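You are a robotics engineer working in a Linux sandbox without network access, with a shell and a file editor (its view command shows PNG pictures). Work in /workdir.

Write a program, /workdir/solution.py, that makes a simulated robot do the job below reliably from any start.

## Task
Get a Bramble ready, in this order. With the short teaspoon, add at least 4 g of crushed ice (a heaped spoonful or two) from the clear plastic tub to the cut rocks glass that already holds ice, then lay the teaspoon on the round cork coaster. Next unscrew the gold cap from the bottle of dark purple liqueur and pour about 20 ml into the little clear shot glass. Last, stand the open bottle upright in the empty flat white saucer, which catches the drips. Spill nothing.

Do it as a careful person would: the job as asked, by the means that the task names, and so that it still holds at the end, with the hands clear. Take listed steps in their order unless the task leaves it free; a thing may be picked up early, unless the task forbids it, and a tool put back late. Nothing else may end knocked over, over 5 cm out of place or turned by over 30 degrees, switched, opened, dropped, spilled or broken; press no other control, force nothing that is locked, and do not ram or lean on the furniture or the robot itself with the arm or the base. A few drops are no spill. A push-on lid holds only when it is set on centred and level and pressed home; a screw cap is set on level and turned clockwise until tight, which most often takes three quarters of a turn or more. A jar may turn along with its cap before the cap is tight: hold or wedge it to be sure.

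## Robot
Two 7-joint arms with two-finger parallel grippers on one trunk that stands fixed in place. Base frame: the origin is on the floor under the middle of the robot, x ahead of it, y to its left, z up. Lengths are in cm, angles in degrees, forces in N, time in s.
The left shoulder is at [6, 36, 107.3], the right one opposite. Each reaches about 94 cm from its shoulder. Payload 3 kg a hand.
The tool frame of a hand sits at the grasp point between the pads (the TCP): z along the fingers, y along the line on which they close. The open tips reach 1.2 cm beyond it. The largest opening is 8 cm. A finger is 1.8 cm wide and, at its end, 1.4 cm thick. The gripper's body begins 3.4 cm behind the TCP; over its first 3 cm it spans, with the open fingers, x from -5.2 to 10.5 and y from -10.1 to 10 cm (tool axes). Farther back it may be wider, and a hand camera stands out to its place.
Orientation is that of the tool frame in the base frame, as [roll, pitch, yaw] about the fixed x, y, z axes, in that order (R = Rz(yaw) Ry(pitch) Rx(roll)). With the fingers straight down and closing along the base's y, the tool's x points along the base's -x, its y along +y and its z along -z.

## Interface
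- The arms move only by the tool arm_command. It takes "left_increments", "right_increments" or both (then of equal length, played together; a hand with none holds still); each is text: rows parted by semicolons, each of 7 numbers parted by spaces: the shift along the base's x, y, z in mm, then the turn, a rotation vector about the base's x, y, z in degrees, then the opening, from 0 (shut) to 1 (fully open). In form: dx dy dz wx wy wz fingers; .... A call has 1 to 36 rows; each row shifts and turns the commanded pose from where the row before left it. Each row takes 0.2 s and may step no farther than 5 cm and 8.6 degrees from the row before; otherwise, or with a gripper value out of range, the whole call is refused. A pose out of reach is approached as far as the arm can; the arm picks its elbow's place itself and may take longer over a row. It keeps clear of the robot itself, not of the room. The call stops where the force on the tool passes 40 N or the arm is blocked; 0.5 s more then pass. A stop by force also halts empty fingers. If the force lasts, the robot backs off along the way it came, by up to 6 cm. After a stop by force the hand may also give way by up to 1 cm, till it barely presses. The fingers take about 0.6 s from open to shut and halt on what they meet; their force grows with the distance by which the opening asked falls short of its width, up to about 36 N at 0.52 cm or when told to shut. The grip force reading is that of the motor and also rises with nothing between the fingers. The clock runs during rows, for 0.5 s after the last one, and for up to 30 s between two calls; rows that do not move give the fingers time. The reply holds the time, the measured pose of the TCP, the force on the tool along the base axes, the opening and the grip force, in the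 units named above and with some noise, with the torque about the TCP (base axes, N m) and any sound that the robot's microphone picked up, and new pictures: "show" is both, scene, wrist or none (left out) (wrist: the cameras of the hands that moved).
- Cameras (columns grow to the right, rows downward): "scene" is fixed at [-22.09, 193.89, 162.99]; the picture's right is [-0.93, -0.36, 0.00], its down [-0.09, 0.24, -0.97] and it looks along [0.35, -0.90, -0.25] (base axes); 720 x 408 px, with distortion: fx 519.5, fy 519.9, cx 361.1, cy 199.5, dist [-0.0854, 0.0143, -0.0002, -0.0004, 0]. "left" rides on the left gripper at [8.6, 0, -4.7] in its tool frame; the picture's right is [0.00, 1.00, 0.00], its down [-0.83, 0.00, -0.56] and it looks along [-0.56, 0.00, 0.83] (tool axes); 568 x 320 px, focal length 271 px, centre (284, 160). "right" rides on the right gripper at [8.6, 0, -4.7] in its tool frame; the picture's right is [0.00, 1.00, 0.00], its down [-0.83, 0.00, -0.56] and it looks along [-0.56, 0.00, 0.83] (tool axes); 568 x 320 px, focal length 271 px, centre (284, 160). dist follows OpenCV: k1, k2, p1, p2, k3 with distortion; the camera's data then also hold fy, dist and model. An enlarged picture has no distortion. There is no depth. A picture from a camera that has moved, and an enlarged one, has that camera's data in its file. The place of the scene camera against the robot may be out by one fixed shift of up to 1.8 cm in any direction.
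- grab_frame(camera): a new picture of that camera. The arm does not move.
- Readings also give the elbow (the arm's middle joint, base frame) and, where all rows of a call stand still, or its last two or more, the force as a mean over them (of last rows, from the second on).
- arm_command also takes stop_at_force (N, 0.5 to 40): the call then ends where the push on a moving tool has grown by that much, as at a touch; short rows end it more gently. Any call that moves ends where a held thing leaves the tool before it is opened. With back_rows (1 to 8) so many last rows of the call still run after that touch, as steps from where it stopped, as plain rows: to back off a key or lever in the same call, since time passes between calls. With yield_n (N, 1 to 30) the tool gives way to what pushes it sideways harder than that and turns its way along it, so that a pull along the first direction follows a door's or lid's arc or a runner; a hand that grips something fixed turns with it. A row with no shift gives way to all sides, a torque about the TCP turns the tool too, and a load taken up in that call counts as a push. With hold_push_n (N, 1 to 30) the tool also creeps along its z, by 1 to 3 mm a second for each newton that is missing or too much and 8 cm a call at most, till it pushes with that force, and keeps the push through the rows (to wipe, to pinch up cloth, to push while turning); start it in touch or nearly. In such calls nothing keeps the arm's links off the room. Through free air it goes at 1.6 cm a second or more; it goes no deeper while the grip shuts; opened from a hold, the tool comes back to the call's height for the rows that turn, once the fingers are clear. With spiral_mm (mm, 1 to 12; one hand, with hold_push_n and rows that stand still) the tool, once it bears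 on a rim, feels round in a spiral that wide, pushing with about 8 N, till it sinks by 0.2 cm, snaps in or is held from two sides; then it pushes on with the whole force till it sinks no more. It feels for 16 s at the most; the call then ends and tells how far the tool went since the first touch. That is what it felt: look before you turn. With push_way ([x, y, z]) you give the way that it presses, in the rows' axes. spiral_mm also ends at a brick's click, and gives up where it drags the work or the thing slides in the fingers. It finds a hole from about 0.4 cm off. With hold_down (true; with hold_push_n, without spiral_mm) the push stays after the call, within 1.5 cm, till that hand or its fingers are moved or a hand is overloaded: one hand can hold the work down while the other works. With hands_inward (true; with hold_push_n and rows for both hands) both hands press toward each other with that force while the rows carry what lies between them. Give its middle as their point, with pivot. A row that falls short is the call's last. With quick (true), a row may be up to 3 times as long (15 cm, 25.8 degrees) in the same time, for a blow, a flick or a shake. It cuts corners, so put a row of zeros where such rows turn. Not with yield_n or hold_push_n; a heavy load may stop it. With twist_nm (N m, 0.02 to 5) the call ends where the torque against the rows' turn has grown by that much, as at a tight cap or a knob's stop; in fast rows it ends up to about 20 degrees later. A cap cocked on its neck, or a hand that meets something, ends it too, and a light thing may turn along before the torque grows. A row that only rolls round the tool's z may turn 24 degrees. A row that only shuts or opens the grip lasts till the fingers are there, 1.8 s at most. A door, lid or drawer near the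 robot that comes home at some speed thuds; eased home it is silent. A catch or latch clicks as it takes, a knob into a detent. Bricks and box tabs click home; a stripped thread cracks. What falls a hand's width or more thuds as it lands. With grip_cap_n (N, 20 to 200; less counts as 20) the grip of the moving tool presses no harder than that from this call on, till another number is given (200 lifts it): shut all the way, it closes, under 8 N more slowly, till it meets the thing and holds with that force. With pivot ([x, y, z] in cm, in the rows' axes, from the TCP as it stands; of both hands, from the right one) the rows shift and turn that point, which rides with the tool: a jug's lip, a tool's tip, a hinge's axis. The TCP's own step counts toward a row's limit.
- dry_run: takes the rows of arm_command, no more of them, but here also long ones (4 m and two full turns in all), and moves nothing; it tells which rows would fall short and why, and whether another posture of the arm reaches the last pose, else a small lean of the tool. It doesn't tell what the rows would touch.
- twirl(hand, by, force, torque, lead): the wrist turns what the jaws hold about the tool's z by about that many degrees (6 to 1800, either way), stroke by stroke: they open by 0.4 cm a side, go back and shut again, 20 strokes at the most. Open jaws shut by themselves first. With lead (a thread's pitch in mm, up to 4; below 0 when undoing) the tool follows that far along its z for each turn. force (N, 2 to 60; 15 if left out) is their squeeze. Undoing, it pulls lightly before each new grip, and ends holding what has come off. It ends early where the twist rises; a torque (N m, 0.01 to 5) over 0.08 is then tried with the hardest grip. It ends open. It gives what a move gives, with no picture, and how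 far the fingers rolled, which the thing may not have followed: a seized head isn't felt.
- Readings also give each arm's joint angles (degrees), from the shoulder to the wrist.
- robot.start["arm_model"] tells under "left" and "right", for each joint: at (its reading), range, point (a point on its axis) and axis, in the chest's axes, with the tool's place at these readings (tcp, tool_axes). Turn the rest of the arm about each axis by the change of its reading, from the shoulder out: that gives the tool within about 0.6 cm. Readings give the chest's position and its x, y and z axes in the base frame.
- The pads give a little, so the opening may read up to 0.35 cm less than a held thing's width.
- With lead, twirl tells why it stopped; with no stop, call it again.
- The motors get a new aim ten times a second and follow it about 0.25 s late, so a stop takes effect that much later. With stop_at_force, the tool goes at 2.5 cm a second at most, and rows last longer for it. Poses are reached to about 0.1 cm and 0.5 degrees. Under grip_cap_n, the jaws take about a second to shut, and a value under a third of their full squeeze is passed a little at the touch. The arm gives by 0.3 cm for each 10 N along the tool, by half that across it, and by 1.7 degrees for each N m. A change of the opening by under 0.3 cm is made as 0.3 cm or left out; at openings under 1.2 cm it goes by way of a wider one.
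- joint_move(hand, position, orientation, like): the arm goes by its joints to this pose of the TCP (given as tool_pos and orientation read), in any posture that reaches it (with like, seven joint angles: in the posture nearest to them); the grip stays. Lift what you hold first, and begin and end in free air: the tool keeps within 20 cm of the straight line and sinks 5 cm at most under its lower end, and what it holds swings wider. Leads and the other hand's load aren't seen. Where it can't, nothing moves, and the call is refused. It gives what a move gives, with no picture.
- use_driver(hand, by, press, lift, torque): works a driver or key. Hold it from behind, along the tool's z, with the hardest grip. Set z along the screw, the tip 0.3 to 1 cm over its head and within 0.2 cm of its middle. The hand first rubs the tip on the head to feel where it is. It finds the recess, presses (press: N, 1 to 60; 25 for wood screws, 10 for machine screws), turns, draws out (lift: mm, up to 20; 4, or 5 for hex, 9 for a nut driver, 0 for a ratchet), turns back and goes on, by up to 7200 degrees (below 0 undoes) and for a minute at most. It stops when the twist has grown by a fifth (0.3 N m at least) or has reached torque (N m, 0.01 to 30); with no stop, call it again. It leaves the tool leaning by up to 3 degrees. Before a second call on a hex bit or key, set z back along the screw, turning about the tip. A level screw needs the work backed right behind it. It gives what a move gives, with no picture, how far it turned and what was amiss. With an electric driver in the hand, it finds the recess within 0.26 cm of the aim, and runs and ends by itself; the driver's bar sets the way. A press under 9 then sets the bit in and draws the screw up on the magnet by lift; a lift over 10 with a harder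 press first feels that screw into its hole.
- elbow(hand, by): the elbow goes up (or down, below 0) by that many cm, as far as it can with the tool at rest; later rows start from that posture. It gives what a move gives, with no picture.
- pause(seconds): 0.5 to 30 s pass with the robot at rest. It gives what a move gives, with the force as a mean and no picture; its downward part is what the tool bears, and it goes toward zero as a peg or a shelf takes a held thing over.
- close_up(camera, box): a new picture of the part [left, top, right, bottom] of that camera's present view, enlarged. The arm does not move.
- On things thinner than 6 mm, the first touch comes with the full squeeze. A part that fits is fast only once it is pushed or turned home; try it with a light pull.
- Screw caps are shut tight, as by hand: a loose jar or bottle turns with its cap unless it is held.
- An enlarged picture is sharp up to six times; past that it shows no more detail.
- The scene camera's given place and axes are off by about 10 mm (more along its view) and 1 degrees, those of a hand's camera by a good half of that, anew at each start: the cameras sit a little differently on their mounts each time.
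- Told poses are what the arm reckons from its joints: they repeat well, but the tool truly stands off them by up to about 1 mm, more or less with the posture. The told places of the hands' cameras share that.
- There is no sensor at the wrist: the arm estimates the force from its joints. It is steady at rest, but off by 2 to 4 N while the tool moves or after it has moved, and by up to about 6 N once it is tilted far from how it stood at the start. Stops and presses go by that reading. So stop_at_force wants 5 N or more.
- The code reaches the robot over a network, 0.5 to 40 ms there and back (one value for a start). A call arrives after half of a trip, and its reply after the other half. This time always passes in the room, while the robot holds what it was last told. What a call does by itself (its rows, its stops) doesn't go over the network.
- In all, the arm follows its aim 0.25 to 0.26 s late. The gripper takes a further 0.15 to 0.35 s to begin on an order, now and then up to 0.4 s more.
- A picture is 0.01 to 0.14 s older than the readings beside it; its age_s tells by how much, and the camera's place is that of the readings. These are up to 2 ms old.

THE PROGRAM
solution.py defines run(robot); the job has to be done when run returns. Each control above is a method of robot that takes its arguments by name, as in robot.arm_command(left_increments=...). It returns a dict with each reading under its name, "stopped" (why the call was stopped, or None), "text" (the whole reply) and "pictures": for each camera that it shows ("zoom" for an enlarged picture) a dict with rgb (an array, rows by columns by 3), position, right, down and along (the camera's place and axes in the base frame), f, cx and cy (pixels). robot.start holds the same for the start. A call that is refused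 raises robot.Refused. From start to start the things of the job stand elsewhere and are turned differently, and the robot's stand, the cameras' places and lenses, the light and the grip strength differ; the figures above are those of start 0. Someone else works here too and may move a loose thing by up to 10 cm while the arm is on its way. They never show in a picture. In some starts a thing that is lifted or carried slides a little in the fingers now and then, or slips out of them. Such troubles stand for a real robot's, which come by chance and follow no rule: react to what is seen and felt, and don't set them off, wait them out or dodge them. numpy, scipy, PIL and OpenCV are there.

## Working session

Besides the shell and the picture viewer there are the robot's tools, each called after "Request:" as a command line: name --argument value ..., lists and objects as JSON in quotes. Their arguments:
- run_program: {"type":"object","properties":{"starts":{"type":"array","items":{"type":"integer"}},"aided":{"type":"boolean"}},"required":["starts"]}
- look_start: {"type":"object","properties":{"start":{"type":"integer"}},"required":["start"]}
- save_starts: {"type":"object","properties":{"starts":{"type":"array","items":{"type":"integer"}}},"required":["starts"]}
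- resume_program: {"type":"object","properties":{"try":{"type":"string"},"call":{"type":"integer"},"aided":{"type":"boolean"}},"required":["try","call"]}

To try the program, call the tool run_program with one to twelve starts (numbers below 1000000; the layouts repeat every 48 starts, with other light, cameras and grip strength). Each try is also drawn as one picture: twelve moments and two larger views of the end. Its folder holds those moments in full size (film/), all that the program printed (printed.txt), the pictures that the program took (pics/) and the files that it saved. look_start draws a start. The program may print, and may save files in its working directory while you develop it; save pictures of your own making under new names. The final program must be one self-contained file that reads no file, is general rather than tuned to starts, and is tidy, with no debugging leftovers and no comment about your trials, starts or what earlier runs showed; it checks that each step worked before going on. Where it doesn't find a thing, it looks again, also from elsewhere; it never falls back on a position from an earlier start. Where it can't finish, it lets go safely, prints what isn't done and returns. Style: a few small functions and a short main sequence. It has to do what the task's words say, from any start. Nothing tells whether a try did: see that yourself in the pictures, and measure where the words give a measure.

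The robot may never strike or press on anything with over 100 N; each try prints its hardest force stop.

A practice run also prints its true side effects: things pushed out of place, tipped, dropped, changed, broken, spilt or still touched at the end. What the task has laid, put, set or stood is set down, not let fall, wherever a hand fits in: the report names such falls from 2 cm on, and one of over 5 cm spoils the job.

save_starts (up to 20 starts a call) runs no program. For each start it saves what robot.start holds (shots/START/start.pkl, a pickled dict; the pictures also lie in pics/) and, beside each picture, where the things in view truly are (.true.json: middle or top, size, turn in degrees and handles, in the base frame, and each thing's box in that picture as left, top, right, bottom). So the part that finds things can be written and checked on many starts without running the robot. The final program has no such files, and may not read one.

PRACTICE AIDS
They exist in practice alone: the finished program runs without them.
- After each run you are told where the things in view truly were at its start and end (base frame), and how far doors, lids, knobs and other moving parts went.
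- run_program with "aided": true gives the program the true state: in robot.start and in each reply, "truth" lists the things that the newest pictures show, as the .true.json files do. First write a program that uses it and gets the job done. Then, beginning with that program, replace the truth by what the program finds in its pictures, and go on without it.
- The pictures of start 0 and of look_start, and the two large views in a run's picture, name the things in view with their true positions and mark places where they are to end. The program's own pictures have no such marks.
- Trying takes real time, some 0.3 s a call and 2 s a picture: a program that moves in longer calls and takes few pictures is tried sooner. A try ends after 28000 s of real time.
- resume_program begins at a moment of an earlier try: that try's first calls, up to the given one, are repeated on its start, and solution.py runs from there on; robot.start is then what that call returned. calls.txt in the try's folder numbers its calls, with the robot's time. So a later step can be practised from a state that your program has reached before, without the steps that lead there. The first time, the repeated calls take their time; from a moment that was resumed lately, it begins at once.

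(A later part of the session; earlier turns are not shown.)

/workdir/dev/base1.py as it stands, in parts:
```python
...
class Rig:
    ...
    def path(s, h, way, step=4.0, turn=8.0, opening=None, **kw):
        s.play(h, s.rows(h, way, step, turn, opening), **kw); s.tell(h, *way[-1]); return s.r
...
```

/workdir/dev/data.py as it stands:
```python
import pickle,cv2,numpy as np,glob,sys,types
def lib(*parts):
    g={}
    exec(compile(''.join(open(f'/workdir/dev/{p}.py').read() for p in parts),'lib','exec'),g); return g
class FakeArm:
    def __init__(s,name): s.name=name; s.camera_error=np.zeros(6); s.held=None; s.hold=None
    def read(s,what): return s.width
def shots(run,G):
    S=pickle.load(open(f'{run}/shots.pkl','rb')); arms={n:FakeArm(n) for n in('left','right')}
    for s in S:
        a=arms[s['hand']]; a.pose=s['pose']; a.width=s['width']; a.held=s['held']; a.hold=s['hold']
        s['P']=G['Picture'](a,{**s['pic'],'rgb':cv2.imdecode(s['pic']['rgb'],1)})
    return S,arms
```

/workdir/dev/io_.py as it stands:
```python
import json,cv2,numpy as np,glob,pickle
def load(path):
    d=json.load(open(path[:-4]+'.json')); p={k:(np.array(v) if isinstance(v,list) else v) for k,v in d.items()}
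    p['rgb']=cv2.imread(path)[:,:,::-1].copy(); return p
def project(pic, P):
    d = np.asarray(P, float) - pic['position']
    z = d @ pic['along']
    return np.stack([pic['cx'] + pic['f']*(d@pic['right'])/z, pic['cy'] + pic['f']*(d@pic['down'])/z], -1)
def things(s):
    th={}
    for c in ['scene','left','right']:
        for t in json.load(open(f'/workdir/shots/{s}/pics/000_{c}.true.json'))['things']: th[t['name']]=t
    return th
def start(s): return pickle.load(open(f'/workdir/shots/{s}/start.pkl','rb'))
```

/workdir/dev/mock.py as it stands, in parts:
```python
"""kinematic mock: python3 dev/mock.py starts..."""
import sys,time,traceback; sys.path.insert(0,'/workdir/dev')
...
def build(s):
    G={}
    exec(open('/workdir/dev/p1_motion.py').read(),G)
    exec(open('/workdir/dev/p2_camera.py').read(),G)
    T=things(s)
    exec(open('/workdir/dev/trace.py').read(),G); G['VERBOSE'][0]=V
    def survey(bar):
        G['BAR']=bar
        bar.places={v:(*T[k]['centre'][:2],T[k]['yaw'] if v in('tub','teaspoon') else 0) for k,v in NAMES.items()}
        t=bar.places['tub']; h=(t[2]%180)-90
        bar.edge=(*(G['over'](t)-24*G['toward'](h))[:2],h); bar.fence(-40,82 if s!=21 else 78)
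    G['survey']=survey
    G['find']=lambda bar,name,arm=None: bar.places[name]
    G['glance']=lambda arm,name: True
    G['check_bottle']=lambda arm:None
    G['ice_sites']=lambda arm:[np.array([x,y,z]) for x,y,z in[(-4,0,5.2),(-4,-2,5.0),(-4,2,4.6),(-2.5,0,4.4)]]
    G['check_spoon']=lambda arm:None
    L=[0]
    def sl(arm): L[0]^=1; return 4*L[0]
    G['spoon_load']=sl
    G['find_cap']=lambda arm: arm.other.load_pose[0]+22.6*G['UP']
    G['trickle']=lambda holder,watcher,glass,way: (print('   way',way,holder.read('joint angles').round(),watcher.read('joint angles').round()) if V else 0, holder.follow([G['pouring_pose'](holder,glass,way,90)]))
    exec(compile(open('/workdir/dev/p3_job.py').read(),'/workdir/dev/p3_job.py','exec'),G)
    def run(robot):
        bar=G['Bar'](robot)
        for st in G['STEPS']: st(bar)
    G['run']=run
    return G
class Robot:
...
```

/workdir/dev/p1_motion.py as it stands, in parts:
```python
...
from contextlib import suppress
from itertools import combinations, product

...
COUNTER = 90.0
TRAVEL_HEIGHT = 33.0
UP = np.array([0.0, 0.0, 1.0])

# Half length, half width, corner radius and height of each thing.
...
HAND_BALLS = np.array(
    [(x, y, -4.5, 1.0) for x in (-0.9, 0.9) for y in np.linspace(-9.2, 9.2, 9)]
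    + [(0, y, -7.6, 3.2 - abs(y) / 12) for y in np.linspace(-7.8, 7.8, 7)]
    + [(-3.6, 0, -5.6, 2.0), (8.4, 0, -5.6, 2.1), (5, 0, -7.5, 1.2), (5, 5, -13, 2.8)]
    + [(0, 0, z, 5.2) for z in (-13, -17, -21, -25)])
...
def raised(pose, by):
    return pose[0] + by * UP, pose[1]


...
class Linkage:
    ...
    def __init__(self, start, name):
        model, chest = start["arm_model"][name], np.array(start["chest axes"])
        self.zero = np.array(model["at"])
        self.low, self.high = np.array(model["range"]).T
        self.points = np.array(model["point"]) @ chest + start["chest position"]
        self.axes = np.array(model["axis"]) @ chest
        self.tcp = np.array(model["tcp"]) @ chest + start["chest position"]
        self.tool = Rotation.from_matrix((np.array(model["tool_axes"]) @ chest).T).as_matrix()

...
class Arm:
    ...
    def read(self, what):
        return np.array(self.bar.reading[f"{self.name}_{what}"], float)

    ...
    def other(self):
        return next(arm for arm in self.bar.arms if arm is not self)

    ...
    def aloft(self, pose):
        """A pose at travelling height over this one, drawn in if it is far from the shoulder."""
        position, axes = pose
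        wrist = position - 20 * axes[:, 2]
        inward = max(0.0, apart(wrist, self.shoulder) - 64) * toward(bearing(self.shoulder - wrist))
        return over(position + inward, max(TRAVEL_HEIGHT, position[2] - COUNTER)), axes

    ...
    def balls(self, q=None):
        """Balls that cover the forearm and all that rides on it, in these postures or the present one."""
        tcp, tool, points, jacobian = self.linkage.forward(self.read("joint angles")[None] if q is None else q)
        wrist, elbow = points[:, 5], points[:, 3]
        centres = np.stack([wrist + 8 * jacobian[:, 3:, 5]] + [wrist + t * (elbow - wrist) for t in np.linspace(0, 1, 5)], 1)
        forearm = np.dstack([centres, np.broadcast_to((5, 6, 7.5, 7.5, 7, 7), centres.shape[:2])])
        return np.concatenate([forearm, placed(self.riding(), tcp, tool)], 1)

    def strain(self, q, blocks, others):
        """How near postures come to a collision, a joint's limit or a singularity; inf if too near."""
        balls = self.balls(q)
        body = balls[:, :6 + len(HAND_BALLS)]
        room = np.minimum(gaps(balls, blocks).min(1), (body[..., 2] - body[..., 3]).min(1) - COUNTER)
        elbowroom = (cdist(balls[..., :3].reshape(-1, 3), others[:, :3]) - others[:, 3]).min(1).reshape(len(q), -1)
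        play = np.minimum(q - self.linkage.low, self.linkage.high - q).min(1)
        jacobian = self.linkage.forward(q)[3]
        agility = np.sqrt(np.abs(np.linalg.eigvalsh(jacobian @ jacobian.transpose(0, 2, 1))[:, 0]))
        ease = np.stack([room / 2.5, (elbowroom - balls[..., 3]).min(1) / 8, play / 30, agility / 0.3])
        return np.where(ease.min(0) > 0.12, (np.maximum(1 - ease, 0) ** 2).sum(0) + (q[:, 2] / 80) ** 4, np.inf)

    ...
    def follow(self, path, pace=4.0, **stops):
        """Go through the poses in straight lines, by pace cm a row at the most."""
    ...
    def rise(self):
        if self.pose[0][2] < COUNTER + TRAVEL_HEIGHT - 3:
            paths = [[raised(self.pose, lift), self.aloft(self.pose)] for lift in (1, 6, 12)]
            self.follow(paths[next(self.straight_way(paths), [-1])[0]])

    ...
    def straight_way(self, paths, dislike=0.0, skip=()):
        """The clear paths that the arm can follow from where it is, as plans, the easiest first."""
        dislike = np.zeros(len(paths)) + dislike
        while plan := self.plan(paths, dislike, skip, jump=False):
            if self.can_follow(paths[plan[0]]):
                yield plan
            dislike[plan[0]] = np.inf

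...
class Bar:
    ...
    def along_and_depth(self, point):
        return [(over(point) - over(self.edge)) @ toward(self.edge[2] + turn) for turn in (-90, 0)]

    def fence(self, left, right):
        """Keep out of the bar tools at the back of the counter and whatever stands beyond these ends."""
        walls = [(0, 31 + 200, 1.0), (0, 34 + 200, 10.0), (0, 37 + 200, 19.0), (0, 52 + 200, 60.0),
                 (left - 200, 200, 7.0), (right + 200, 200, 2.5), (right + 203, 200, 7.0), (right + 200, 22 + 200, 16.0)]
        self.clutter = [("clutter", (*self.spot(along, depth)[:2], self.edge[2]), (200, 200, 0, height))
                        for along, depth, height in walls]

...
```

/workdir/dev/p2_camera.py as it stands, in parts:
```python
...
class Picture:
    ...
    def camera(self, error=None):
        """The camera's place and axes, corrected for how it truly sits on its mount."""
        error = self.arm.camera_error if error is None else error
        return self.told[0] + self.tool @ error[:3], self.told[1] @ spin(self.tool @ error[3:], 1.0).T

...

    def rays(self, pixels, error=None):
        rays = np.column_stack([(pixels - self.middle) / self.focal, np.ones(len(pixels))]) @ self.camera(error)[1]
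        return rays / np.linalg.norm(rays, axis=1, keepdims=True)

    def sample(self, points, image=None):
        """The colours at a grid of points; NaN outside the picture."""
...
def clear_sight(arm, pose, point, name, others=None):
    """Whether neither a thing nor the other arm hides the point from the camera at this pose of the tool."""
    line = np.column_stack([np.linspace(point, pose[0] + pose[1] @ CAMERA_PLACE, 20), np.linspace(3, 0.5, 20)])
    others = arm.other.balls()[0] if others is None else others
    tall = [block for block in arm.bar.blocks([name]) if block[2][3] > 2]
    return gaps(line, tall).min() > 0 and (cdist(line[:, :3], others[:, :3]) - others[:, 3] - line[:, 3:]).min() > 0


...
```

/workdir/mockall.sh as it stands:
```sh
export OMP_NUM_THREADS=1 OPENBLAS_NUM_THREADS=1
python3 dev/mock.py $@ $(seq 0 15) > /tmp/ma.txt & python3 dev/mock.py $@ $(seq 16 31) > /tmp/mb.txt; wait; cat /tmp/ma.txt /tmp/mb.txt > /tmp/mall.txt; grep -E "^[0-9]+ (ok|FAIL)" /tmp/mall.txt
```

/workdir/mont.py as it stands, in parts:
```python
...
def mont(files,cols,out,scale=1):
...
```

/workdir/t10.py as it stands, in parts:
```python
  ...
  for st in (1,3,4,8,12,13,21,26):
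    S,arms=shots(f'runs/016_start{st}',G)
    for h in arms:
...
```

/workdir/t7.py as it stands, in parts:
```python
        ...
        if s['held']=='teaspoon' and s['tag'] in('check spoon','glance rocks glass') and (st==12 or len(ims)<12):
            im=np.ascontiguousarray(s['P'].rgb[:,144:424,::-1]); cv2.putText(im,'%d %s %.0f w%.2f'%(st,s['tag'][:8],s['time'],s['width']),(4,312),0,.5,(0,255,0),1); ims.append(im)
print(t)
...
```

```bash
cd /workdir; python3 - <<'E'
import re
p='dev/p1_motion.py'; s=open(p).read()
s=s.replace("from itertools import combinations, product","from itertools import product")
s=s.replace("""        self.low, self.high = np.array(model["range"]).T
""","""        self.low, self.high = np.array(model["range"]).T
        self.low[3] = LEAST_BEND
""")
s=s.replace("TRAVEL_HEIGHT = 33.0\n","TRAVEL_HEIGHT = 33.0\nLEAST_BEND = 20.0\n")
s=s.replace("""        return np.where(ease.min(0) > 0.12, (np.maximum(1 - ease, 0) ** 2).sum(0) + (q[:, 2] / 80) ** 4, np.inf)""",
"""        return np.where(ease.min(0) > 0.12, (np.log(np.clip(ease, 0.1, 1)) ** 2).sum(0) + (q[:, 2] / 80) ** 4, np.inf)""")
s=s.replace("""            paths = [[raised(self.pose, lift), self.aloft(self.pose)] for lift in (1, 6, 12)]
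            self.follow(paths[next(self.straight_way(paths), [-1])[0]])""","""            paths = [[raised(self.pose, lift), self.aloft(self.pose)] for lift in (12, 6, 1)]
            plan = next(self.straight_way(paths), None)
            self.follow(paths[plan[0]] if plan else next(filter(self.can_follow, paths), paths[-1]))""")
open(p,'w').write(s)
p='dev/p2_camera.py'; s=open(p).read()
s=s.replace('''    def rays(self, pixels, error=None):
        rays = np.column_stack([(pixels - self.middle) / self.focal, np.ones(len(pixels))]) @ self.camera(error)[1]
        return rays / np.linalg.norm(rays, axis=1, keepdims=True)

''','')
s=s.replace("np.linspace(3, 0.5, 20)])\n    others = arm.other.balls()[0] if others is None else others","np.linspace(2, 0.5, 20)])\n    others = arm.other.balls()[0, :6 + len(HAND_BALLS)] if others is None else others")
open(p,'w').write(s)
p='dev/mock.py'; s=open(p).read()
s=s.replace("bar.fence(-40,82 if s!=21 else 78)","al=[bar.along_and_depth(q)[0] for q in bar.places.values()]; bar.fence(min(al)-12,max(a+G['SHAPES'][n][0] for a,n in zip(al,bar.places))+2)")
open(p,'w').write(s)
E
time bash mockall.sh
```

```text
0 ok 207 cpu 8
1 ok 232 cpu 11
2 ok 204 cpu 7
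3 ok 232 cpu 9
4 FAIL Setback('the left arm did not get there: it fell short') ['add_ice:167', 'tip_into_glass:154', 'follow:318']
5 ok 207 cpu 7
6 ok 237 cpu 10
7 FAIL Setback('the left arm has no clear way') ['put_cap_away:280', 'put_aside:55', 'reach:344']
8 FAIL Setback('the left arm has no clear way') ['put_cap_away:280', 'put_aside:55', 'reach:344']
9 ok 235 cpu 12
10 ok 237 cpu 10
11 ok 210 cpu 7
12 ok 239 cpu 12
13 ok 207 cpu 9
14 FAIL Setback('the right arm has no clear way') ['stand_bottle:332', 'carry_bottle:237', 'glide:359']
15 ok 208 cpu 7
16 FAIL Setback('the left arm did not get there: it fell short') ['add_ice:167', 'tip_into_glass:152', 'follow:318']
17 FAIL Setback('the right arm has no clear way') ['stand_bottle:332', 'carry_bottle:237', 'glide:359']
18 ok 207 cpu 7
19 ok 208 cpu 7
20 ok 206 cpu 9
21 ok 208 cpu 7
22 ok 210 cpu 7
23 FAIL Setback('the right arm has no clear way') ['stand_bottle:332', 'carry_bottle:237', 'glide:359']
24 ok 205 cpu 8
25 ok 207 cpu 9
26 ok 232 cpu 9
27 ok 208 cpu 12
28 ok 204 cpu 8
29 ok 210 cpu 7
30 ok 210 cpu 7
31 ok 206 cpu 11
real	2m12.892s
user	4m18.419s
sys	0m2.646s
```

```bash
cd /workdir; cat mont.py; cat > t18.py <<'E'
from t10 import *
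ims=[]
for st in (1,3,4,8,12,13,21,26):
    S,arms=shots(f'runs/016_start{st}',G)
    L=[s for s in S if s['tag']==sys.argv[1]]
    for s in L[:int(sys.argv[2])]:
        im=np.ascontiguousarray(s['P'].rgb[::-1,::-1,::-1]); cv2.putText(im,'%s %.0f w%.2f'%(st,s['time'],s['width']),(4,312),0,.7,(0,255,0),2); ims.append(im)
print(len(ims)); mont(ims,4,'v/a.png',.7)
E
python3 t18.py 'check spoon' 3
```

```text
import cv2,numpy as np,sys
def mont(files,cols,out,scale=1):
    ims=[cv2.imread(f) if isinstance(f,str) else f for f in files]
    h=max(i.shape[0] for i in ims);w=max(i.shape[1] for i in ims)
    rows=(len(ims)+cols-1)//cols
    M=np.zeros((rows*h,cols*w,3),np.uint8)
    for k,i in enumerate(ims):
        M[k//cols*h:k//cols*h+i.shape[0],k%cols*w:k%cols*w+i.shape[1]]=i
    if scale!=1: M=cv2.resize(M,None,fx=scale,fy=scale,interpolation=cv2.INTER_AREA if scale<1 else cv2.INTER_CUBIC)
    cv2.imwrite(out,M)
if __name__=='__main__':
    mont(sys.argv[4:],int(sys.argv[2]),sys.argv[1],float(sys.argv[3]))
22
```

View /workdir/v/a.png

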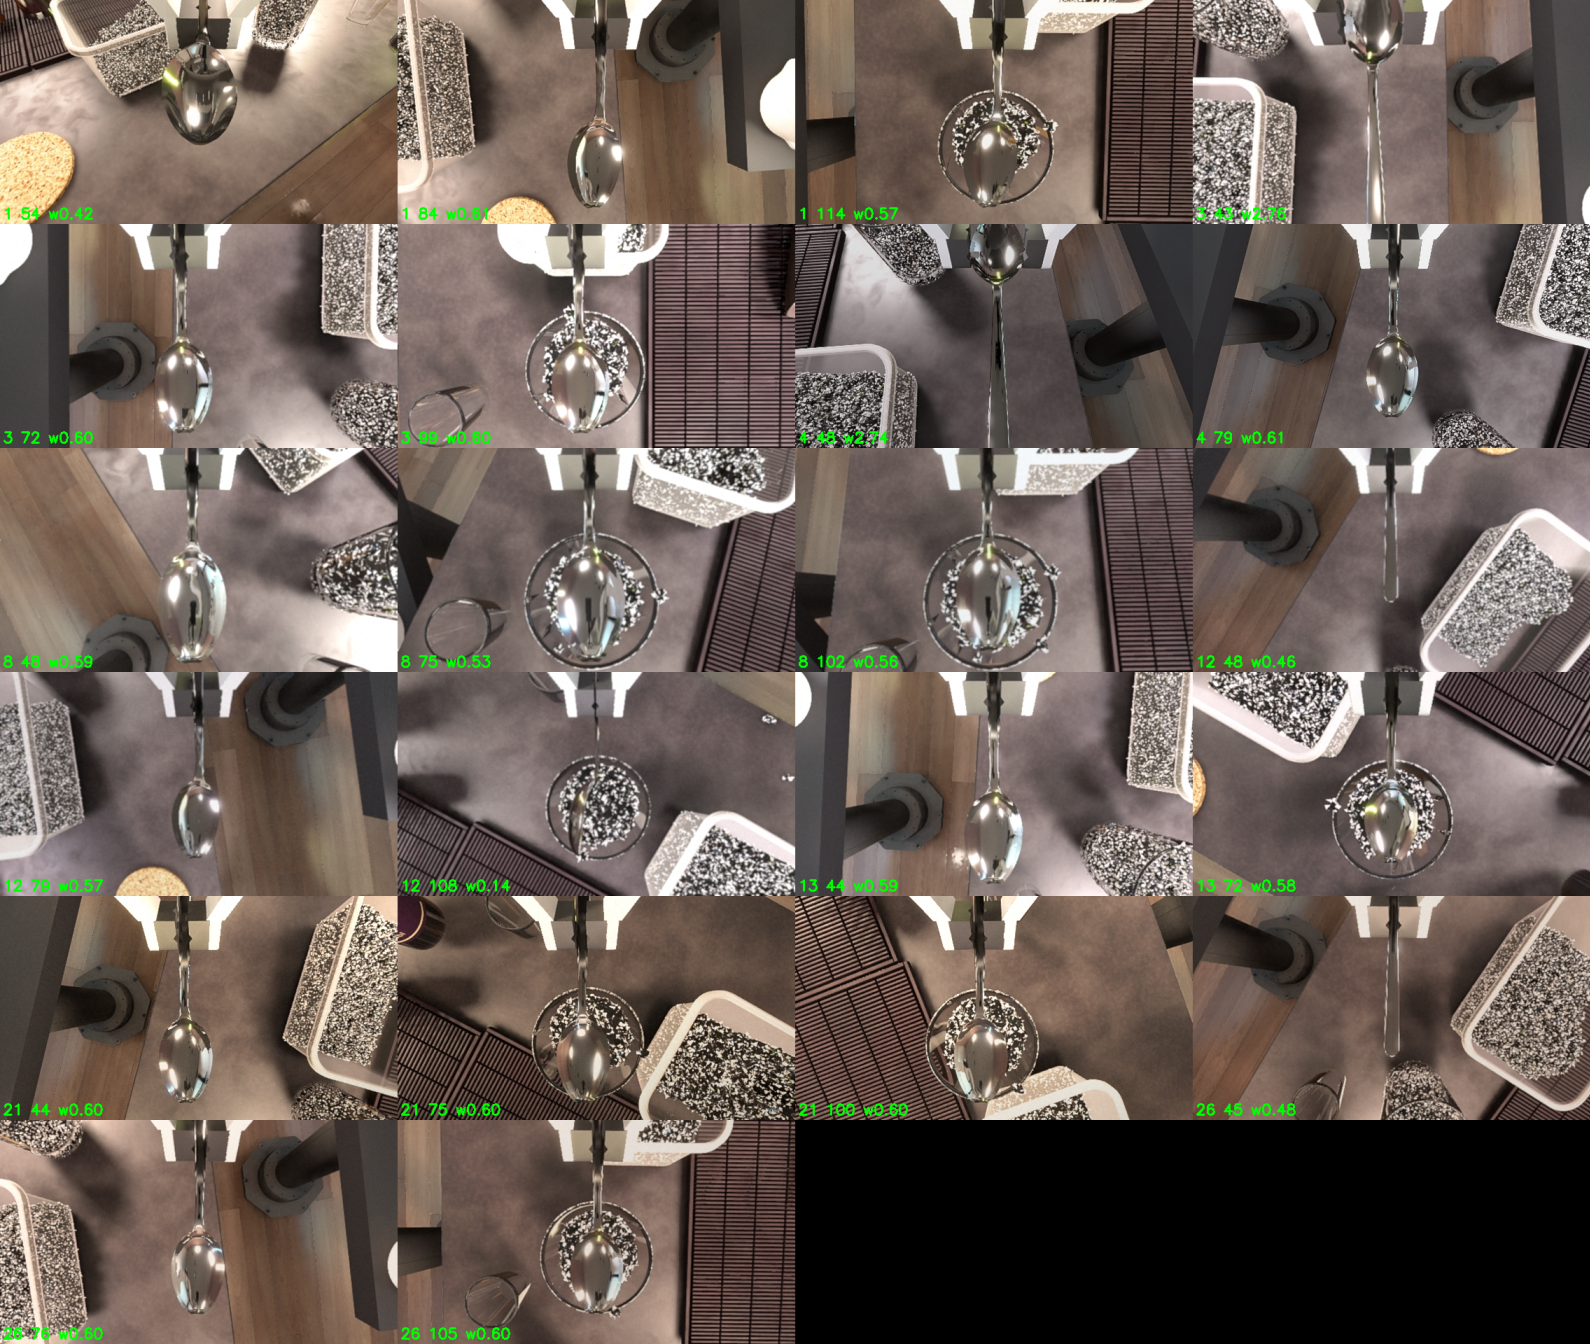

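```bash
cd /workdir; export OMP_NUM_THREADS=1; (python3 dev/mock.py -v 4 7 | cut -c1-230 > /tmp/a.txt &  python3 dev/mock.py -v 14 16 | cut -c1-230 > /tmp/b.txt; wait); grep -B9 "FAIL Set" /tmp/a.txt /tmp/b.txt -h
```

```text
  plan park right 0/3 end [ 40.4 -60.1 132. ] q [-24. -22.  -8. 104.  -3.  97.   3.] ease [34.1 42.7 53.5 69.8  4.4] cpu 0.1
  plan take_spoon left 43/46 end [58.1 13.3 91.5] q [ 23.  18.   4. 118. -20.  51. -55.] ease [ 2.1  4.  49.1 56.   3.6] cpu 0.2
  plan put_aside left 23/65 end [55.7 10.4 91.5] q [ 24.  19.   6. 116. -15.  57. -35.] ease [ 2.6  4.  46.6 58.2  3.4] cpu 0.5
  plan take_spoon left 0/46 end [53.9 17.1 91.7] q [-14.   7.  33. 140.  65.  29.  65.] ease [ 2.4  2.1 53.6 20.   3. ] cpu 1.1
  plan scoop left 3/24 end [ 72.   27.4 103.5] q [  8.  24. -11.  95.  44.  70.  69.] ease [ 0.9 11.  57.  22.2  3.1] cpu 0.3
  plan tip_into_glass left 57/119 end [ 68.    2.7 109.6] q [ 66.  31. -37.  85. -26.  67.  94.] ease [ 0.9 13.9 38.3 24.8  3.1] cpu 0.3
  plan scoop left 3/24 end [ 72.   27.4 103.5] q [ 17.  25. -22.  95.  48.  73.  67.] ease [ 0.6 10.  54.7 25.7  3. ] cpu 0.3
  plan tip_into_glass left 52/119 end [ 67.9   2.8 109.6] q [ 73.  40. -50.  78. -12.  74.  94.] ease [ 0.9 13.9 37.5 25.   2.9] cpu 0.3
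4 FAIL Setback('the left arm did not get there: it fell short') ['add_ice:167', 'tip_into_glass:154', 'follow:318']
--
  plan park left 0/3 end [ 40.4  60.1 132. ] q [-24. -22.  -8. 104.  -3.  97.   3.] ease [34.4 42.7 56.8 69.8  4.4] cpu 0.1
  plan take_bottle right 40/48 end [ 64.8 -34.6  99.3] q [ 16.  20.   5. 125. -98.  84. -35.] ease [ 2.2  3.9 49.  46.7  5.2] cpu 0.4
  plan carry_bottle right 50/918 end [59.8  7.4 99.8] q [ 49.  58.  14.  62. -84. 118. -56.] ease [ 2.   3.9 30.8 40.7  2.6] cpu 1.8
  plan uncap left 4/12 end [ 60.    7.1 112.5] q [ 28.  10.   0.  98.  -0.  72. -32.] ease [12.7 26.   4.6 61.8  3.3] cpu 0.2
  plan FAILED put_aside left 204 [ 28.1  10.3   0.1  81.8  -0.   87.8 -31.8]
     n 73 finite 73 bad [0 0 0 0 0] e.g. [46.5 23.  -2.2 66.9  0.8 90.2 59.6] [24.2 34.3 11.4 46.9  2.5]
     n 73 finite 73 bad [0 0 0 0 0] e.g. [46.5 30.6 -2.4 58.2  1.2 91.2 59.5] [22.7 32.2  8.7 38.2  2. ]
     n 73 finite 72 bad [0 0 1 0 0] e.g. [46.2 40.8 -2.6 44.5  1.7 94.7 59.4] [21.6 28.8  3.9 24.5  1.2]
     n 72 finite 0 bad [ 0  0 72 44 19] e.g. [ 45.5  56.7  -2.2  20.1   1.9 102.9  59.7] [19.2 20.8 -3.4  0.1  0.5]
7 FAIL Setback('the left arm has no clear way') ['put_cap_away:280', 'put_aside:55', 'reach:344']
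--
  plan plan_pour left 19/122 end [ 63.2  16.3 104.4] q [   6.   19.    3.   99.   35.   80. -123.] ease [ 3.2 11.5  9.  57.3  3.2] cpu 0.8
  plan pour left 0/1 end [ 63.2  16.3 104.4] q [   6.   19.    3.   99.   35.   80. -123.] ease [ 3.2 11.5  8.9 57.3  3.2] cpu 0.0
   way (120, 0, 1.5) [28. 26. -4. 94. 22. 64. 74.] [   6.   19.    3.   99.   35.   80. -123.]
  plan park left 0/3 end [ 40.4  60.1 132. ] q [-31. -21.  -3. 104.  -1.  97.   1.] ease [34.3 42.7 51.2 69.7  4.4] cpu 0.0
  plan FAILED carry_bottle right 102 [  4.7  36.6   6.5  81.3  75.2 104.9  60.6]
     n 5 finite 4 bad [0 0 0 1 0] e.g. [  0.6 -12.3  10.3 144.4 164.   40.4   3.8] [11.2 15.2 55.   0.   3.6]
     n 4 finite 3 bad [0 0 0 1 0] e.g. [ -0.8  -3.2   5.7 149.1 161.4  55.3  10.6] [ 3.8  7.4 56.4  2.6  4.4]
     n 3 finite 2 bad [0 0 0 1 0] e.g. [  0.2  -9.1   5.2 147.7 160.3  48.6  13.7] [ 7.5 11.7 56.   3.7  4.1]
     n 2 finite 0 bad [0 0 0 2 0] e.g. [  0.   -4.2   4.9 148.9 161.3  54.2  11. ] [ 4.4  8.1 56.4  2.7  4.4]
14 FAIL Setback('the right arm has no clear way') ['stand_bottle:332', 'carry_bottle:237', 'glide:359']
  plan park right 0/3 end [ 40.4 -60.1 132. ] q [-24. -22.  -8. 104.  -3.  97.   3.] ease [34.1 42.7 56.2 69.7  4.4] cpu 0.0
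  plan take_spoon left 8/46 end [56.  28.  91.5] q [  7.  13.   2. 124.   2.  58.   7.] ease [ 2.8  4.  57.3 50.1  3.9] cpu 0.4
  plan put_aside left 17/23 end [55.  25.9 91.5] q [ 12.   5.   1. 139. -26.  34. -84.] ease [ 2.4  4.  54.8 35.2  3.7] cpu 0.4
  plan take_spoon left 0/46 end [53.3 23.  91.7] q [ 20.   6.   4. 138. -55.  46. -53.] ease [ 2.7  2.1 49.9 35.8  4.3] cpu 0.6
  plan scoop left 3/24 end [ 72.   32.3 103.5] q [ 2. 24. -9. 94. 42. 73. 67.] ease [ 0.9 11.  58.6 26.   3.1] cpu 0.2
  plan tip_into_glass left 51/119 end [ 67.4  12.8 109.6] q [ 48.  12. -21. 107. -45.  53.  93.] ease [ 0.9 13.9 48.8 25.6  3.3] cpu 0.1
16 FAIL Setback('the left arm did not get there: it fell short') ['add_ice:167', 'tip_into_glass:152', 'follow:318']
```

```bash
cd /workdir; cat > t19.py <<'E'
import sys; sys.path.insert(0,'dev')
from io_ import things
import numpy as np
rows={}
for s in range(32):
    T=things(s); t=T['ice tub']; h=np.radians((t['yaw']%180)-90); f=np.array([np.cos(h),np.sin(h)]); r=np.array([np.sin(h),-np.cos(h)])
    for n,x in T.items():
        d=np.array(x['centre'][:2])-t['centre'][:2]
        rows.setdefault(n,[]).append((d@r,d@f+23.5,x['foot_top_z'][1]-90,*x['size'][:2]))
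for n,v in rows.items():
    v=np.array(v); print('%-32s n%2d along %5.0f..%5.0f depth %4.0f..%4.0f h %.1f size %s'%(n,len(v),v[:,0].min(),v[:,0].max(),v[:,1].min(),v[:,1].max(),v[:,2].max(),v[0,3:]))
E
python3 t19.py; python3 mont.py v/a.png 2 1 shots/7/pics/*scene.png shots/8/pics/*scene.png shots/7/pics/*left.png shots/14/pics/*left.png
```

```text
teaspoon                         n32 along    -5..   12 depth    2..  10 h 1.4 size [14.   2.9]
ice tub                          n32 along     0..    0 depth   24..  24 h 8.6 size [17.8 12.6]
cut rocks glass                  n32 along    15..   25 depth   14..  26 h 9.6 size [8.2 8.2]
spare coaster                    n32 along   -20..   -4 depth    5..  16 h 0.6 size [10. 10.]
blackberry liqueur bottle        n32 along    25..   65 depth    3..  29 h 22.3 size [6. 6.]
shot glass                       n32 along    22..   38 depth    7..  19 h 6.0 size [5.  4.9]
lemon slice dish                 n32 along    40..   73 depth    6..  21 h 1.8 size [13.6 13.3]
lid                              n32 along    25..   65 depth    3..  29 h 22.6 size [3.1 3.1]
steel shaker                     n11 along    52..   52 depth   41..  44 h 18.6 size [9.2 9.2]
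spirit measure                   n10 along    38..   42 depth   36..  39 h 9.8 size [4.4 4.2]
bar spoon                        n 8 along    59..   60 depth   33..  36 h 1.7 size [29.   2.4]
stemmed bell jigger              n 1 along   -12..  -12 depth   45..  45 h 13.5 size [5.2 5.2]
blackberry                       n 1 along   -25..  -25 depth   35..  35 h 3.3 size [2.3 1.9]
```

View /workdir/v/a.png

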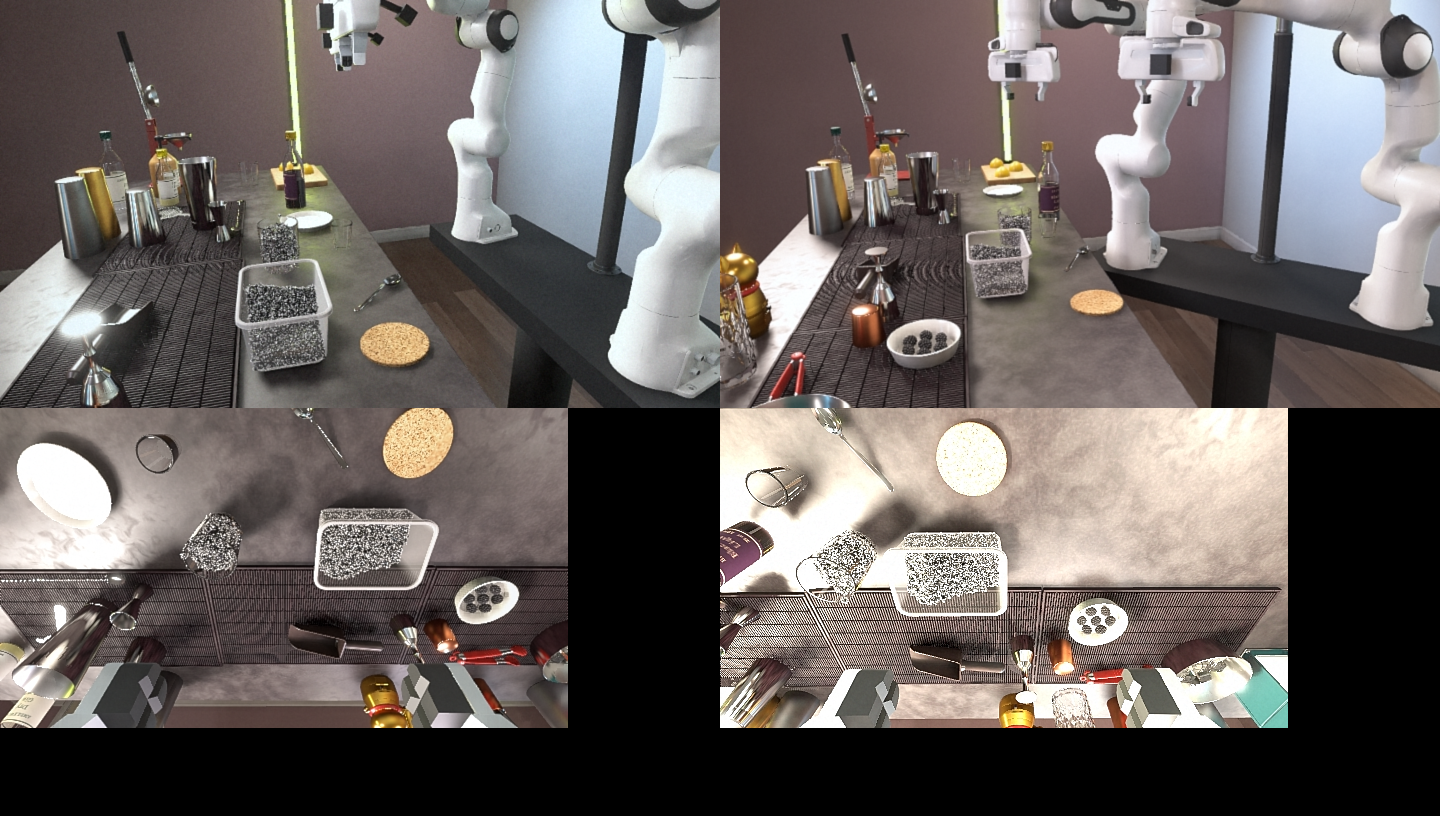

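```bash
cd /workdir; cat > t20.py <<'E'
import sys; sys.path.insert(0,'dev')
from io_ import things
import numpy as np
for s in range(32):
    T=things(s); t=T['ice tub']; h=np.radians((t['yaw']%180)-90); f=np.array([np.cos(h),np.sin(h)]); r=np.array([np.sin(h),-np.cos(h)])
    o=[]
    for n in ('blackberry liqueur bottle','shot glass','lemon slice dish','cut rocks glass'):
        d=np.array(T[n]['centre'][:2])-t['centre'][:2]; o.append('%s %3.0f,%3.0f (%3.0f,%4.0f)'%(n[:5],d@r,d@f+23.5,*T[n]['centre'][:2]))
    d=np.array([6,-36])-t['centre'][:2]
    print(s,'h %3.0f'%np.degrees(h),*o,'Rsh %.0f,%.0f'%(d@r,d@f+23.5),sep=' | ')
E
python3 t20.py
```

```text
0 | h   0 | black  41, 25 ( 73, -16) | shot   38, 13 ( 61, -13) | lemon  55,  8 ( 57, -30) | cut r  21, 23 ( 72,   4) | Rsh 61,-42
1 | h   0 | black  34,  4 ( 47,  -4) | shot   35, 13 ( 56,  -5) | lemon  71, 14 ( 57, -41) | cut r  19, 18 ( 61,  11) | Rsh 66,-38
2 | h   0 | black  36,  4 ( 57,  -6) | shot   30, 16 ( 69,  -0) | lemon  54, 15 ( 68, -24) | cut r  20, 18 ( 71,  10) | Rsh 66,-48
3 | h   0 | black  45, 18 ( 62, -20) | shot   22, 10 ( 54,   3) | lemon  67, 13 ( 56, -42) | cut r  17, 24 ( 67,   8) | Rsh 61,-38
4 | h   0 | black  45, 25 ( 73, -20) | shot   38, 12 ( 60, -12) | lemon  65,  6 ( 54, -40) | cut r  23, 19 ( 67,   2) | Rsh 61,-42
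5 | h   0 | black  38,  6 ( 50, -18) | shot   28, 13 ( 56,  -8) | lemon  63, 11 ( 55, -43) | cut r  18, 21 ( 64,   2) | Rsh 56,-38
6 | h   0 | black  58, 26 ( 69, -28) | shot   26, 10 ( 54,   4) | lemon  40, 16 ( 59, -10) | cut r  22, 22 ( 65,   8) | Rsh 66,-38
7 | h   0 | black  65, 16 ( 65, -35) | shot   31,  9 ( 57,  -1) | lemon  49, 15 ( 64, -19) | cut r  25, 23 ( 71,   5) | Rsh 66,-42
8 | h -45 | black  39,  6 ( 25, -52) | shot   25,  9 ( 37, -44) | lemon  72, 17 (  9, -83) | cut r  19, 18 ( 48, -46) | Rsh 41,-19
9 | h   0 | black  42,  5 ( 58, -16) | shot   31, 16 ( 70,  -6) | lemon  71,  8 ( 61, -46) | cut r  21, 19 ( 72,   4) | Rsh 61,-48
10 | h   0 | black  61, 25 ( 79, -36) | shot   36, 17 ( 70, -11) | lemon  71,  7 ( 60, -46) | cut r  18, 22 ( 76,   6) | Rsh 61,-48
11 | h   0 | black  39, 22 ( 70, -19) | shot   32,  9 ( 58, -12) | lemon  56, 16 ( 64, -36) | cut r  24, 20 ( 68,  -4) | Rsh 56,-42
12 | h  -1 | black  48, 29 ( 79, -18) | shot   28, 13 ( 64,   2) | lemon  71, 15 ( 65, -41) | cut r  17, 22 ( 74,  13) | Rsh 67,-44
13 | h   0 | black  41, 20 ( 68, -11) | shot   22,  8 ( 56,   8) | lemon  69, 10 ( 59, -39) | cut r  16, 18 ( 66,  14) | Rsh 66,-42
14 | h   0 | black  33, 19 ( 68,  -3) | shot   23, 10 ( 58,   7) | lemon  58, 12 ( 61, -28) | cut r  17, 22 ( 70,  13) | Rsh 66,-42
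15 | h   0 | black  45, 25 ( 73, -20) | shot   28, 14 ( 62,  -3) | lemon  58, 16 ( 64, -33) | cut r  24, 22 ( 71,   0) | Rsh 61,-42
16 | h   0 | black  35, 26 ( 74,  -5) | shot   22,  9 ( 57,   8) | lemon  55, 12 ( 61, -25) | cut r  18, 18 ( 67,  12) | Rsh 66,-42
17 | h   0 | black  37,  8 ( 57,  -7) | shot   24,  9 ( 58,   6) | lemon  54, 12 ( 61, -24) | cut r  20, 23 ( 72,  10) | Rsh 66,-42
18 | h   0 | black  43, 22 ( 75, -13) | shot   32, 12 ( 66,  -2) | lemon  60, 15 ( 68, -30) | cut r  19, 15 ( 68,  11) | Rsh 66,-48
19 | h   0 | black  44, 11 ( 54, -14) | shot   27,  8 ( 52,   3) | lemon  59, 12 ( 56, -29) | cut r  21, 22 ( 65,   9) | Rsh 66,-38
20 | h   0 | black  36,  4 ( 58, -10) | shot   33, 16 ( 70,  -8) | lemon  58, 12 ( 66, -33) | cut r  19, 23 ( 76,   6) | Rsh 61,-48
21 | h  -1 | black  38, 25 ( 67, -17) | shot   27, 19 ( 61,  -5) | lemon  61, 10 ( 52, -40) | cut r  15, 26 ( 68,   6) | Rsh 58,-35
22 | h   0 | black  39, 19 ( 68, -14) | shot   26, 12 ( 60,  -2) | lemon  73,  8 ( 56, -48) | cut r  17, 17 ( 66,   8) | Rsh 61,-42
23 | h   0 | black  30, 22 ( 75,   0) | shot   22,  8 ( 62,   8) | lemon  57,  8 ( 62, -27) | cut r  16, 23 ( 77,  14) | Rsh 66,-48
24 | h   0 | black  30, 16 ( 65,  -6) | shot   22,  8 ( 56,   3) | lemon  69, 15 ( 64, -44) | cut r  16, 23 ( 71,  10) | Rsh 61,-42
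25 | h   0 | black  43,  5 ( 48, -18) | shot   28, 12 ( 56,  -3) | lemon  59, 15 ( 58, -34) | cut r  25, 23 ( 66,   0) | Rsh 61,-38
26 | h   0 | black  38, 19 ( 68, -12) | shot   22, 10 ( 58,   3) | lemon  56, 13 ( 61, -31) | cut r  17, 20 ( 68,   8) | Rsh 61,-42
27 | h   0 | black  38, 26 ( 74, -18) | shot   34, 14 ( 63, -14) | lemon  56, 15 ( 64, -36) | cut r  19, 24 ( 72,   1) | Rsh 56,-42
28 | h   0 | black  25,  3 ( 52,  -0) | shot   30, 18 ( 66,  -5) | lemon  63, 14 ( 62, -38) | cut r  16, 23 ( 72,   9) | Rsh 61,-42
29 | h   0 | black  46, 24 ( 68, -16) | shot   27,  7 ( 51,   3) | lemon  62, 17 ( 60, -32) | cut r  21, 22 ( 66,   9) | Rsh 66,-38
30 | h   0 | black  42, 23 ( 72, -18) | shot   30, 12 ( 60,  -5) | lemon  57, 10 ( 59, -32) | cut r  20, 14 ( 62,   5) | Rsh 61,-42
31 | h   0 | black  26,  4 ( 52,  -2) | shot   32, 13 ( 62,  -7) | lemon  61, 21 ( 69, -36) | cut r  15, 18 ( 66,  10) | Rsh 61,-42
```

```bash
cd /workdir; sed -i "s/bar.fence(min(al)-12,max(a+G\['SHAPES'\]\[n\]\[0\] for a,n in zip(al,bar.places))+2)/bar.fence(min(al)-25,max(78,max(a+G['SHAPES'][n][0] for a,n in zip(al,bar.places))+1))/" dev/mock.py; cat > t21.py <<'E'
import sys; sys.path.insert(0,'dev'); sys.argv.append('-v')
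from mock import *
k=int(sys.argv[1]); G=build(k); r=Robot(k,G); old=Robot.set; Q=[]
def st(s,h,q): Q.append((h,q.round())); old(s,h,q)
Robot.set=st
pl=G['Arm'].plan
def pl2(self,*a,**kw):
    x=pl(self,*a,**kw); Q.append(('plan',None if x is None else x[1].round())); return x
G['Arm'].plan=pl2
try: G['run'](r); print('ok')
except Exception as e:
    print(e)
    for q in Q[-5:]: print(*q)
E
python3 t21.py 16 | tail -14 & python3 t21.py 4 > /tmp/a.txt; wait; tail -14 /tmp/a.txt
```

```text
  plan pl2 left 0/46 end [53.3 23.  91.7] q [ 20.   6.   4. 138. -55.  46. -53.] ease [ 2.7  2.1 49.9 35.8  4.3] cpu 0.6
  plan pl2 left 2/3 end [ 53.3  23.  123. ] q [ 22. -16.   6. 117. -35.  79. -85.] ease [ 8.  15.1 49.9 38.9  4.8] cpu 0.0
  plan pl2 left 3/24 end [ 72.   32.3 103.5] q [ 2. 24. -9. 94. 42. 73. 67.] ease [ 0.9 11.  58.6 26.   3.1] cpu 0.2
  plan pl2 left 51/119 end [ 67.4  12.8 109.6] q [ 48.  12. -21. 107. -45.  53.  93.] ease [ 0.9 13.9 48.8 25.6  3.3] cpu 0.1
the left arm did not get there: it fell short
left [  8.  24. -10.  97.  23.  61.  78.]
left [ 2. 24. -9. 94. 42. 73. 67.]
plan [[  2.  24.  -9.  94.  42.  73.  67.]
 [  5.  27.  -7.  88.  38.  80.  62.]
 [ 10.  32.  -5.  80.  35.  86.  57.]
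 [ 29.  21. -12.  90.   1.  67.  67.]
 [ 48.  12. -21. 107. -45.  53.  93.]]
left [ 8. 32. -3. 80. 34. 86. 58.]
left [-57.  99.   8.  20. 112. 134. 119.]
  plan pl2 left 57/119 end [ 68.    2.7 109.6] q [ 66.  31. -37.  85. -26.  67.  94.] ease [ 0.9 13.9 38.3 24.8  3.1] cpu 0.3
  plan pl2 left 2/3 end [ 67.4   9.  123. ] q [ 43.  16. -33.  84.  45.  79.  93.] ease [ 2.6 14.4 52.2 25.5  3.1] cpu 0.0
  plan pl2 left 3/24 end [ 72.   27.4 103.5] q [ 17.  25. -22.  95.  48.  73.  67.] ease [ 0.6 10.  54.7 25.7  3. ] cpu 0.2
  plan pl2 left 52/119 end [ 67.9   2.8 109.6] q [ 73.  40. -50.  78. -12.  74.  94.] ease [ 0.9 13.9 37.5 25.   2.9] cpu 0.3
the left arm did not get there: it fell short
left [ 18.  25. -23.  95.  48.  73.  67.]
plan [[ 18.  25. -23.  95.  48.  73.  67.]
 [ 23.  30. -21.  86.  46.  80.  64.]
 [ 27.  38. -19.  71.  45.  88.  62.]
 [ 50.  32. -33.  78.  13.  74.  78.]
 [ 73.  40. -50.  78. -12.  74.  94.]]
left [ 25.  38. -16.  72.  43.  87.  63.]
left [ 57.  21. -25.  97. -38.  51.  86.]
left [ 14.  54.   5.  43.  22. 106.  50.]
```

```bash
cd /workdir; ls runs/016_start4; sed -n 60,75p runs/016_start4/calls.txt | cut -c1-260; cat runs/016_start4/printed.txt | cut -c1-200 | head -40
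```

```text
calls.txt
film
film.png
pics
printed.txt
shots.pkl
solution.py
60 60.2 s arm_command
61 61.4 s arm_command
62 61.4 s dry_run
63 63.8 s arm_command
64 64.5 s arm_command
65 69.2 s joint_move
66 69.2 s dry_run
67 70.7 s arm_command
68 70.8 s grab_frame
69 72.3 s arm_command
70 72.3 s grab_frame
71 73.5 s arm_command
72 76.0 s arm_command
73 77.1 s arm_command
74 79.0 s arm_command
75 79.0 s grab_frame
== survey 0.0 real 0
{'teaspoon': (58.5, 17.9, -95.0), 'tub': (72.0, 25.0, 90.0), 'rocks glass': (67.4, 2.0, 0), 'coaster': (57.5, 39.7, 0), 'bottle': (73.2, -19.6, 0), 'shot glass': (60.5, -12.5, 0), 'saucer': (54.4, -40
== add_ice 24.7 real 45
relief [3.4 3.8 4.6 4.8 4.8 4.6 4.  3.6 3.2 2.8 1.8 1.8 1.8 1.8 1.8]
  in hand teaspoon off [0.  0.  0.1] tilt 0 (thought 0) yaw -95 (-95) w 2.74 t 48.5
  in hand teaspoon off [0.  0.1 0. ] tilt 2 (thought 0) yaw -75 (-74) w 0.61 t 79.0
Setback: the left arm did not get there: it fell short.
Setback: the left arm did not get there: it fell short.
Setback: the left arm did not get there: it fell short.
Setback: the left arm did not get there: it fell short.
GAVE UP
== end 102.1 real 214
```

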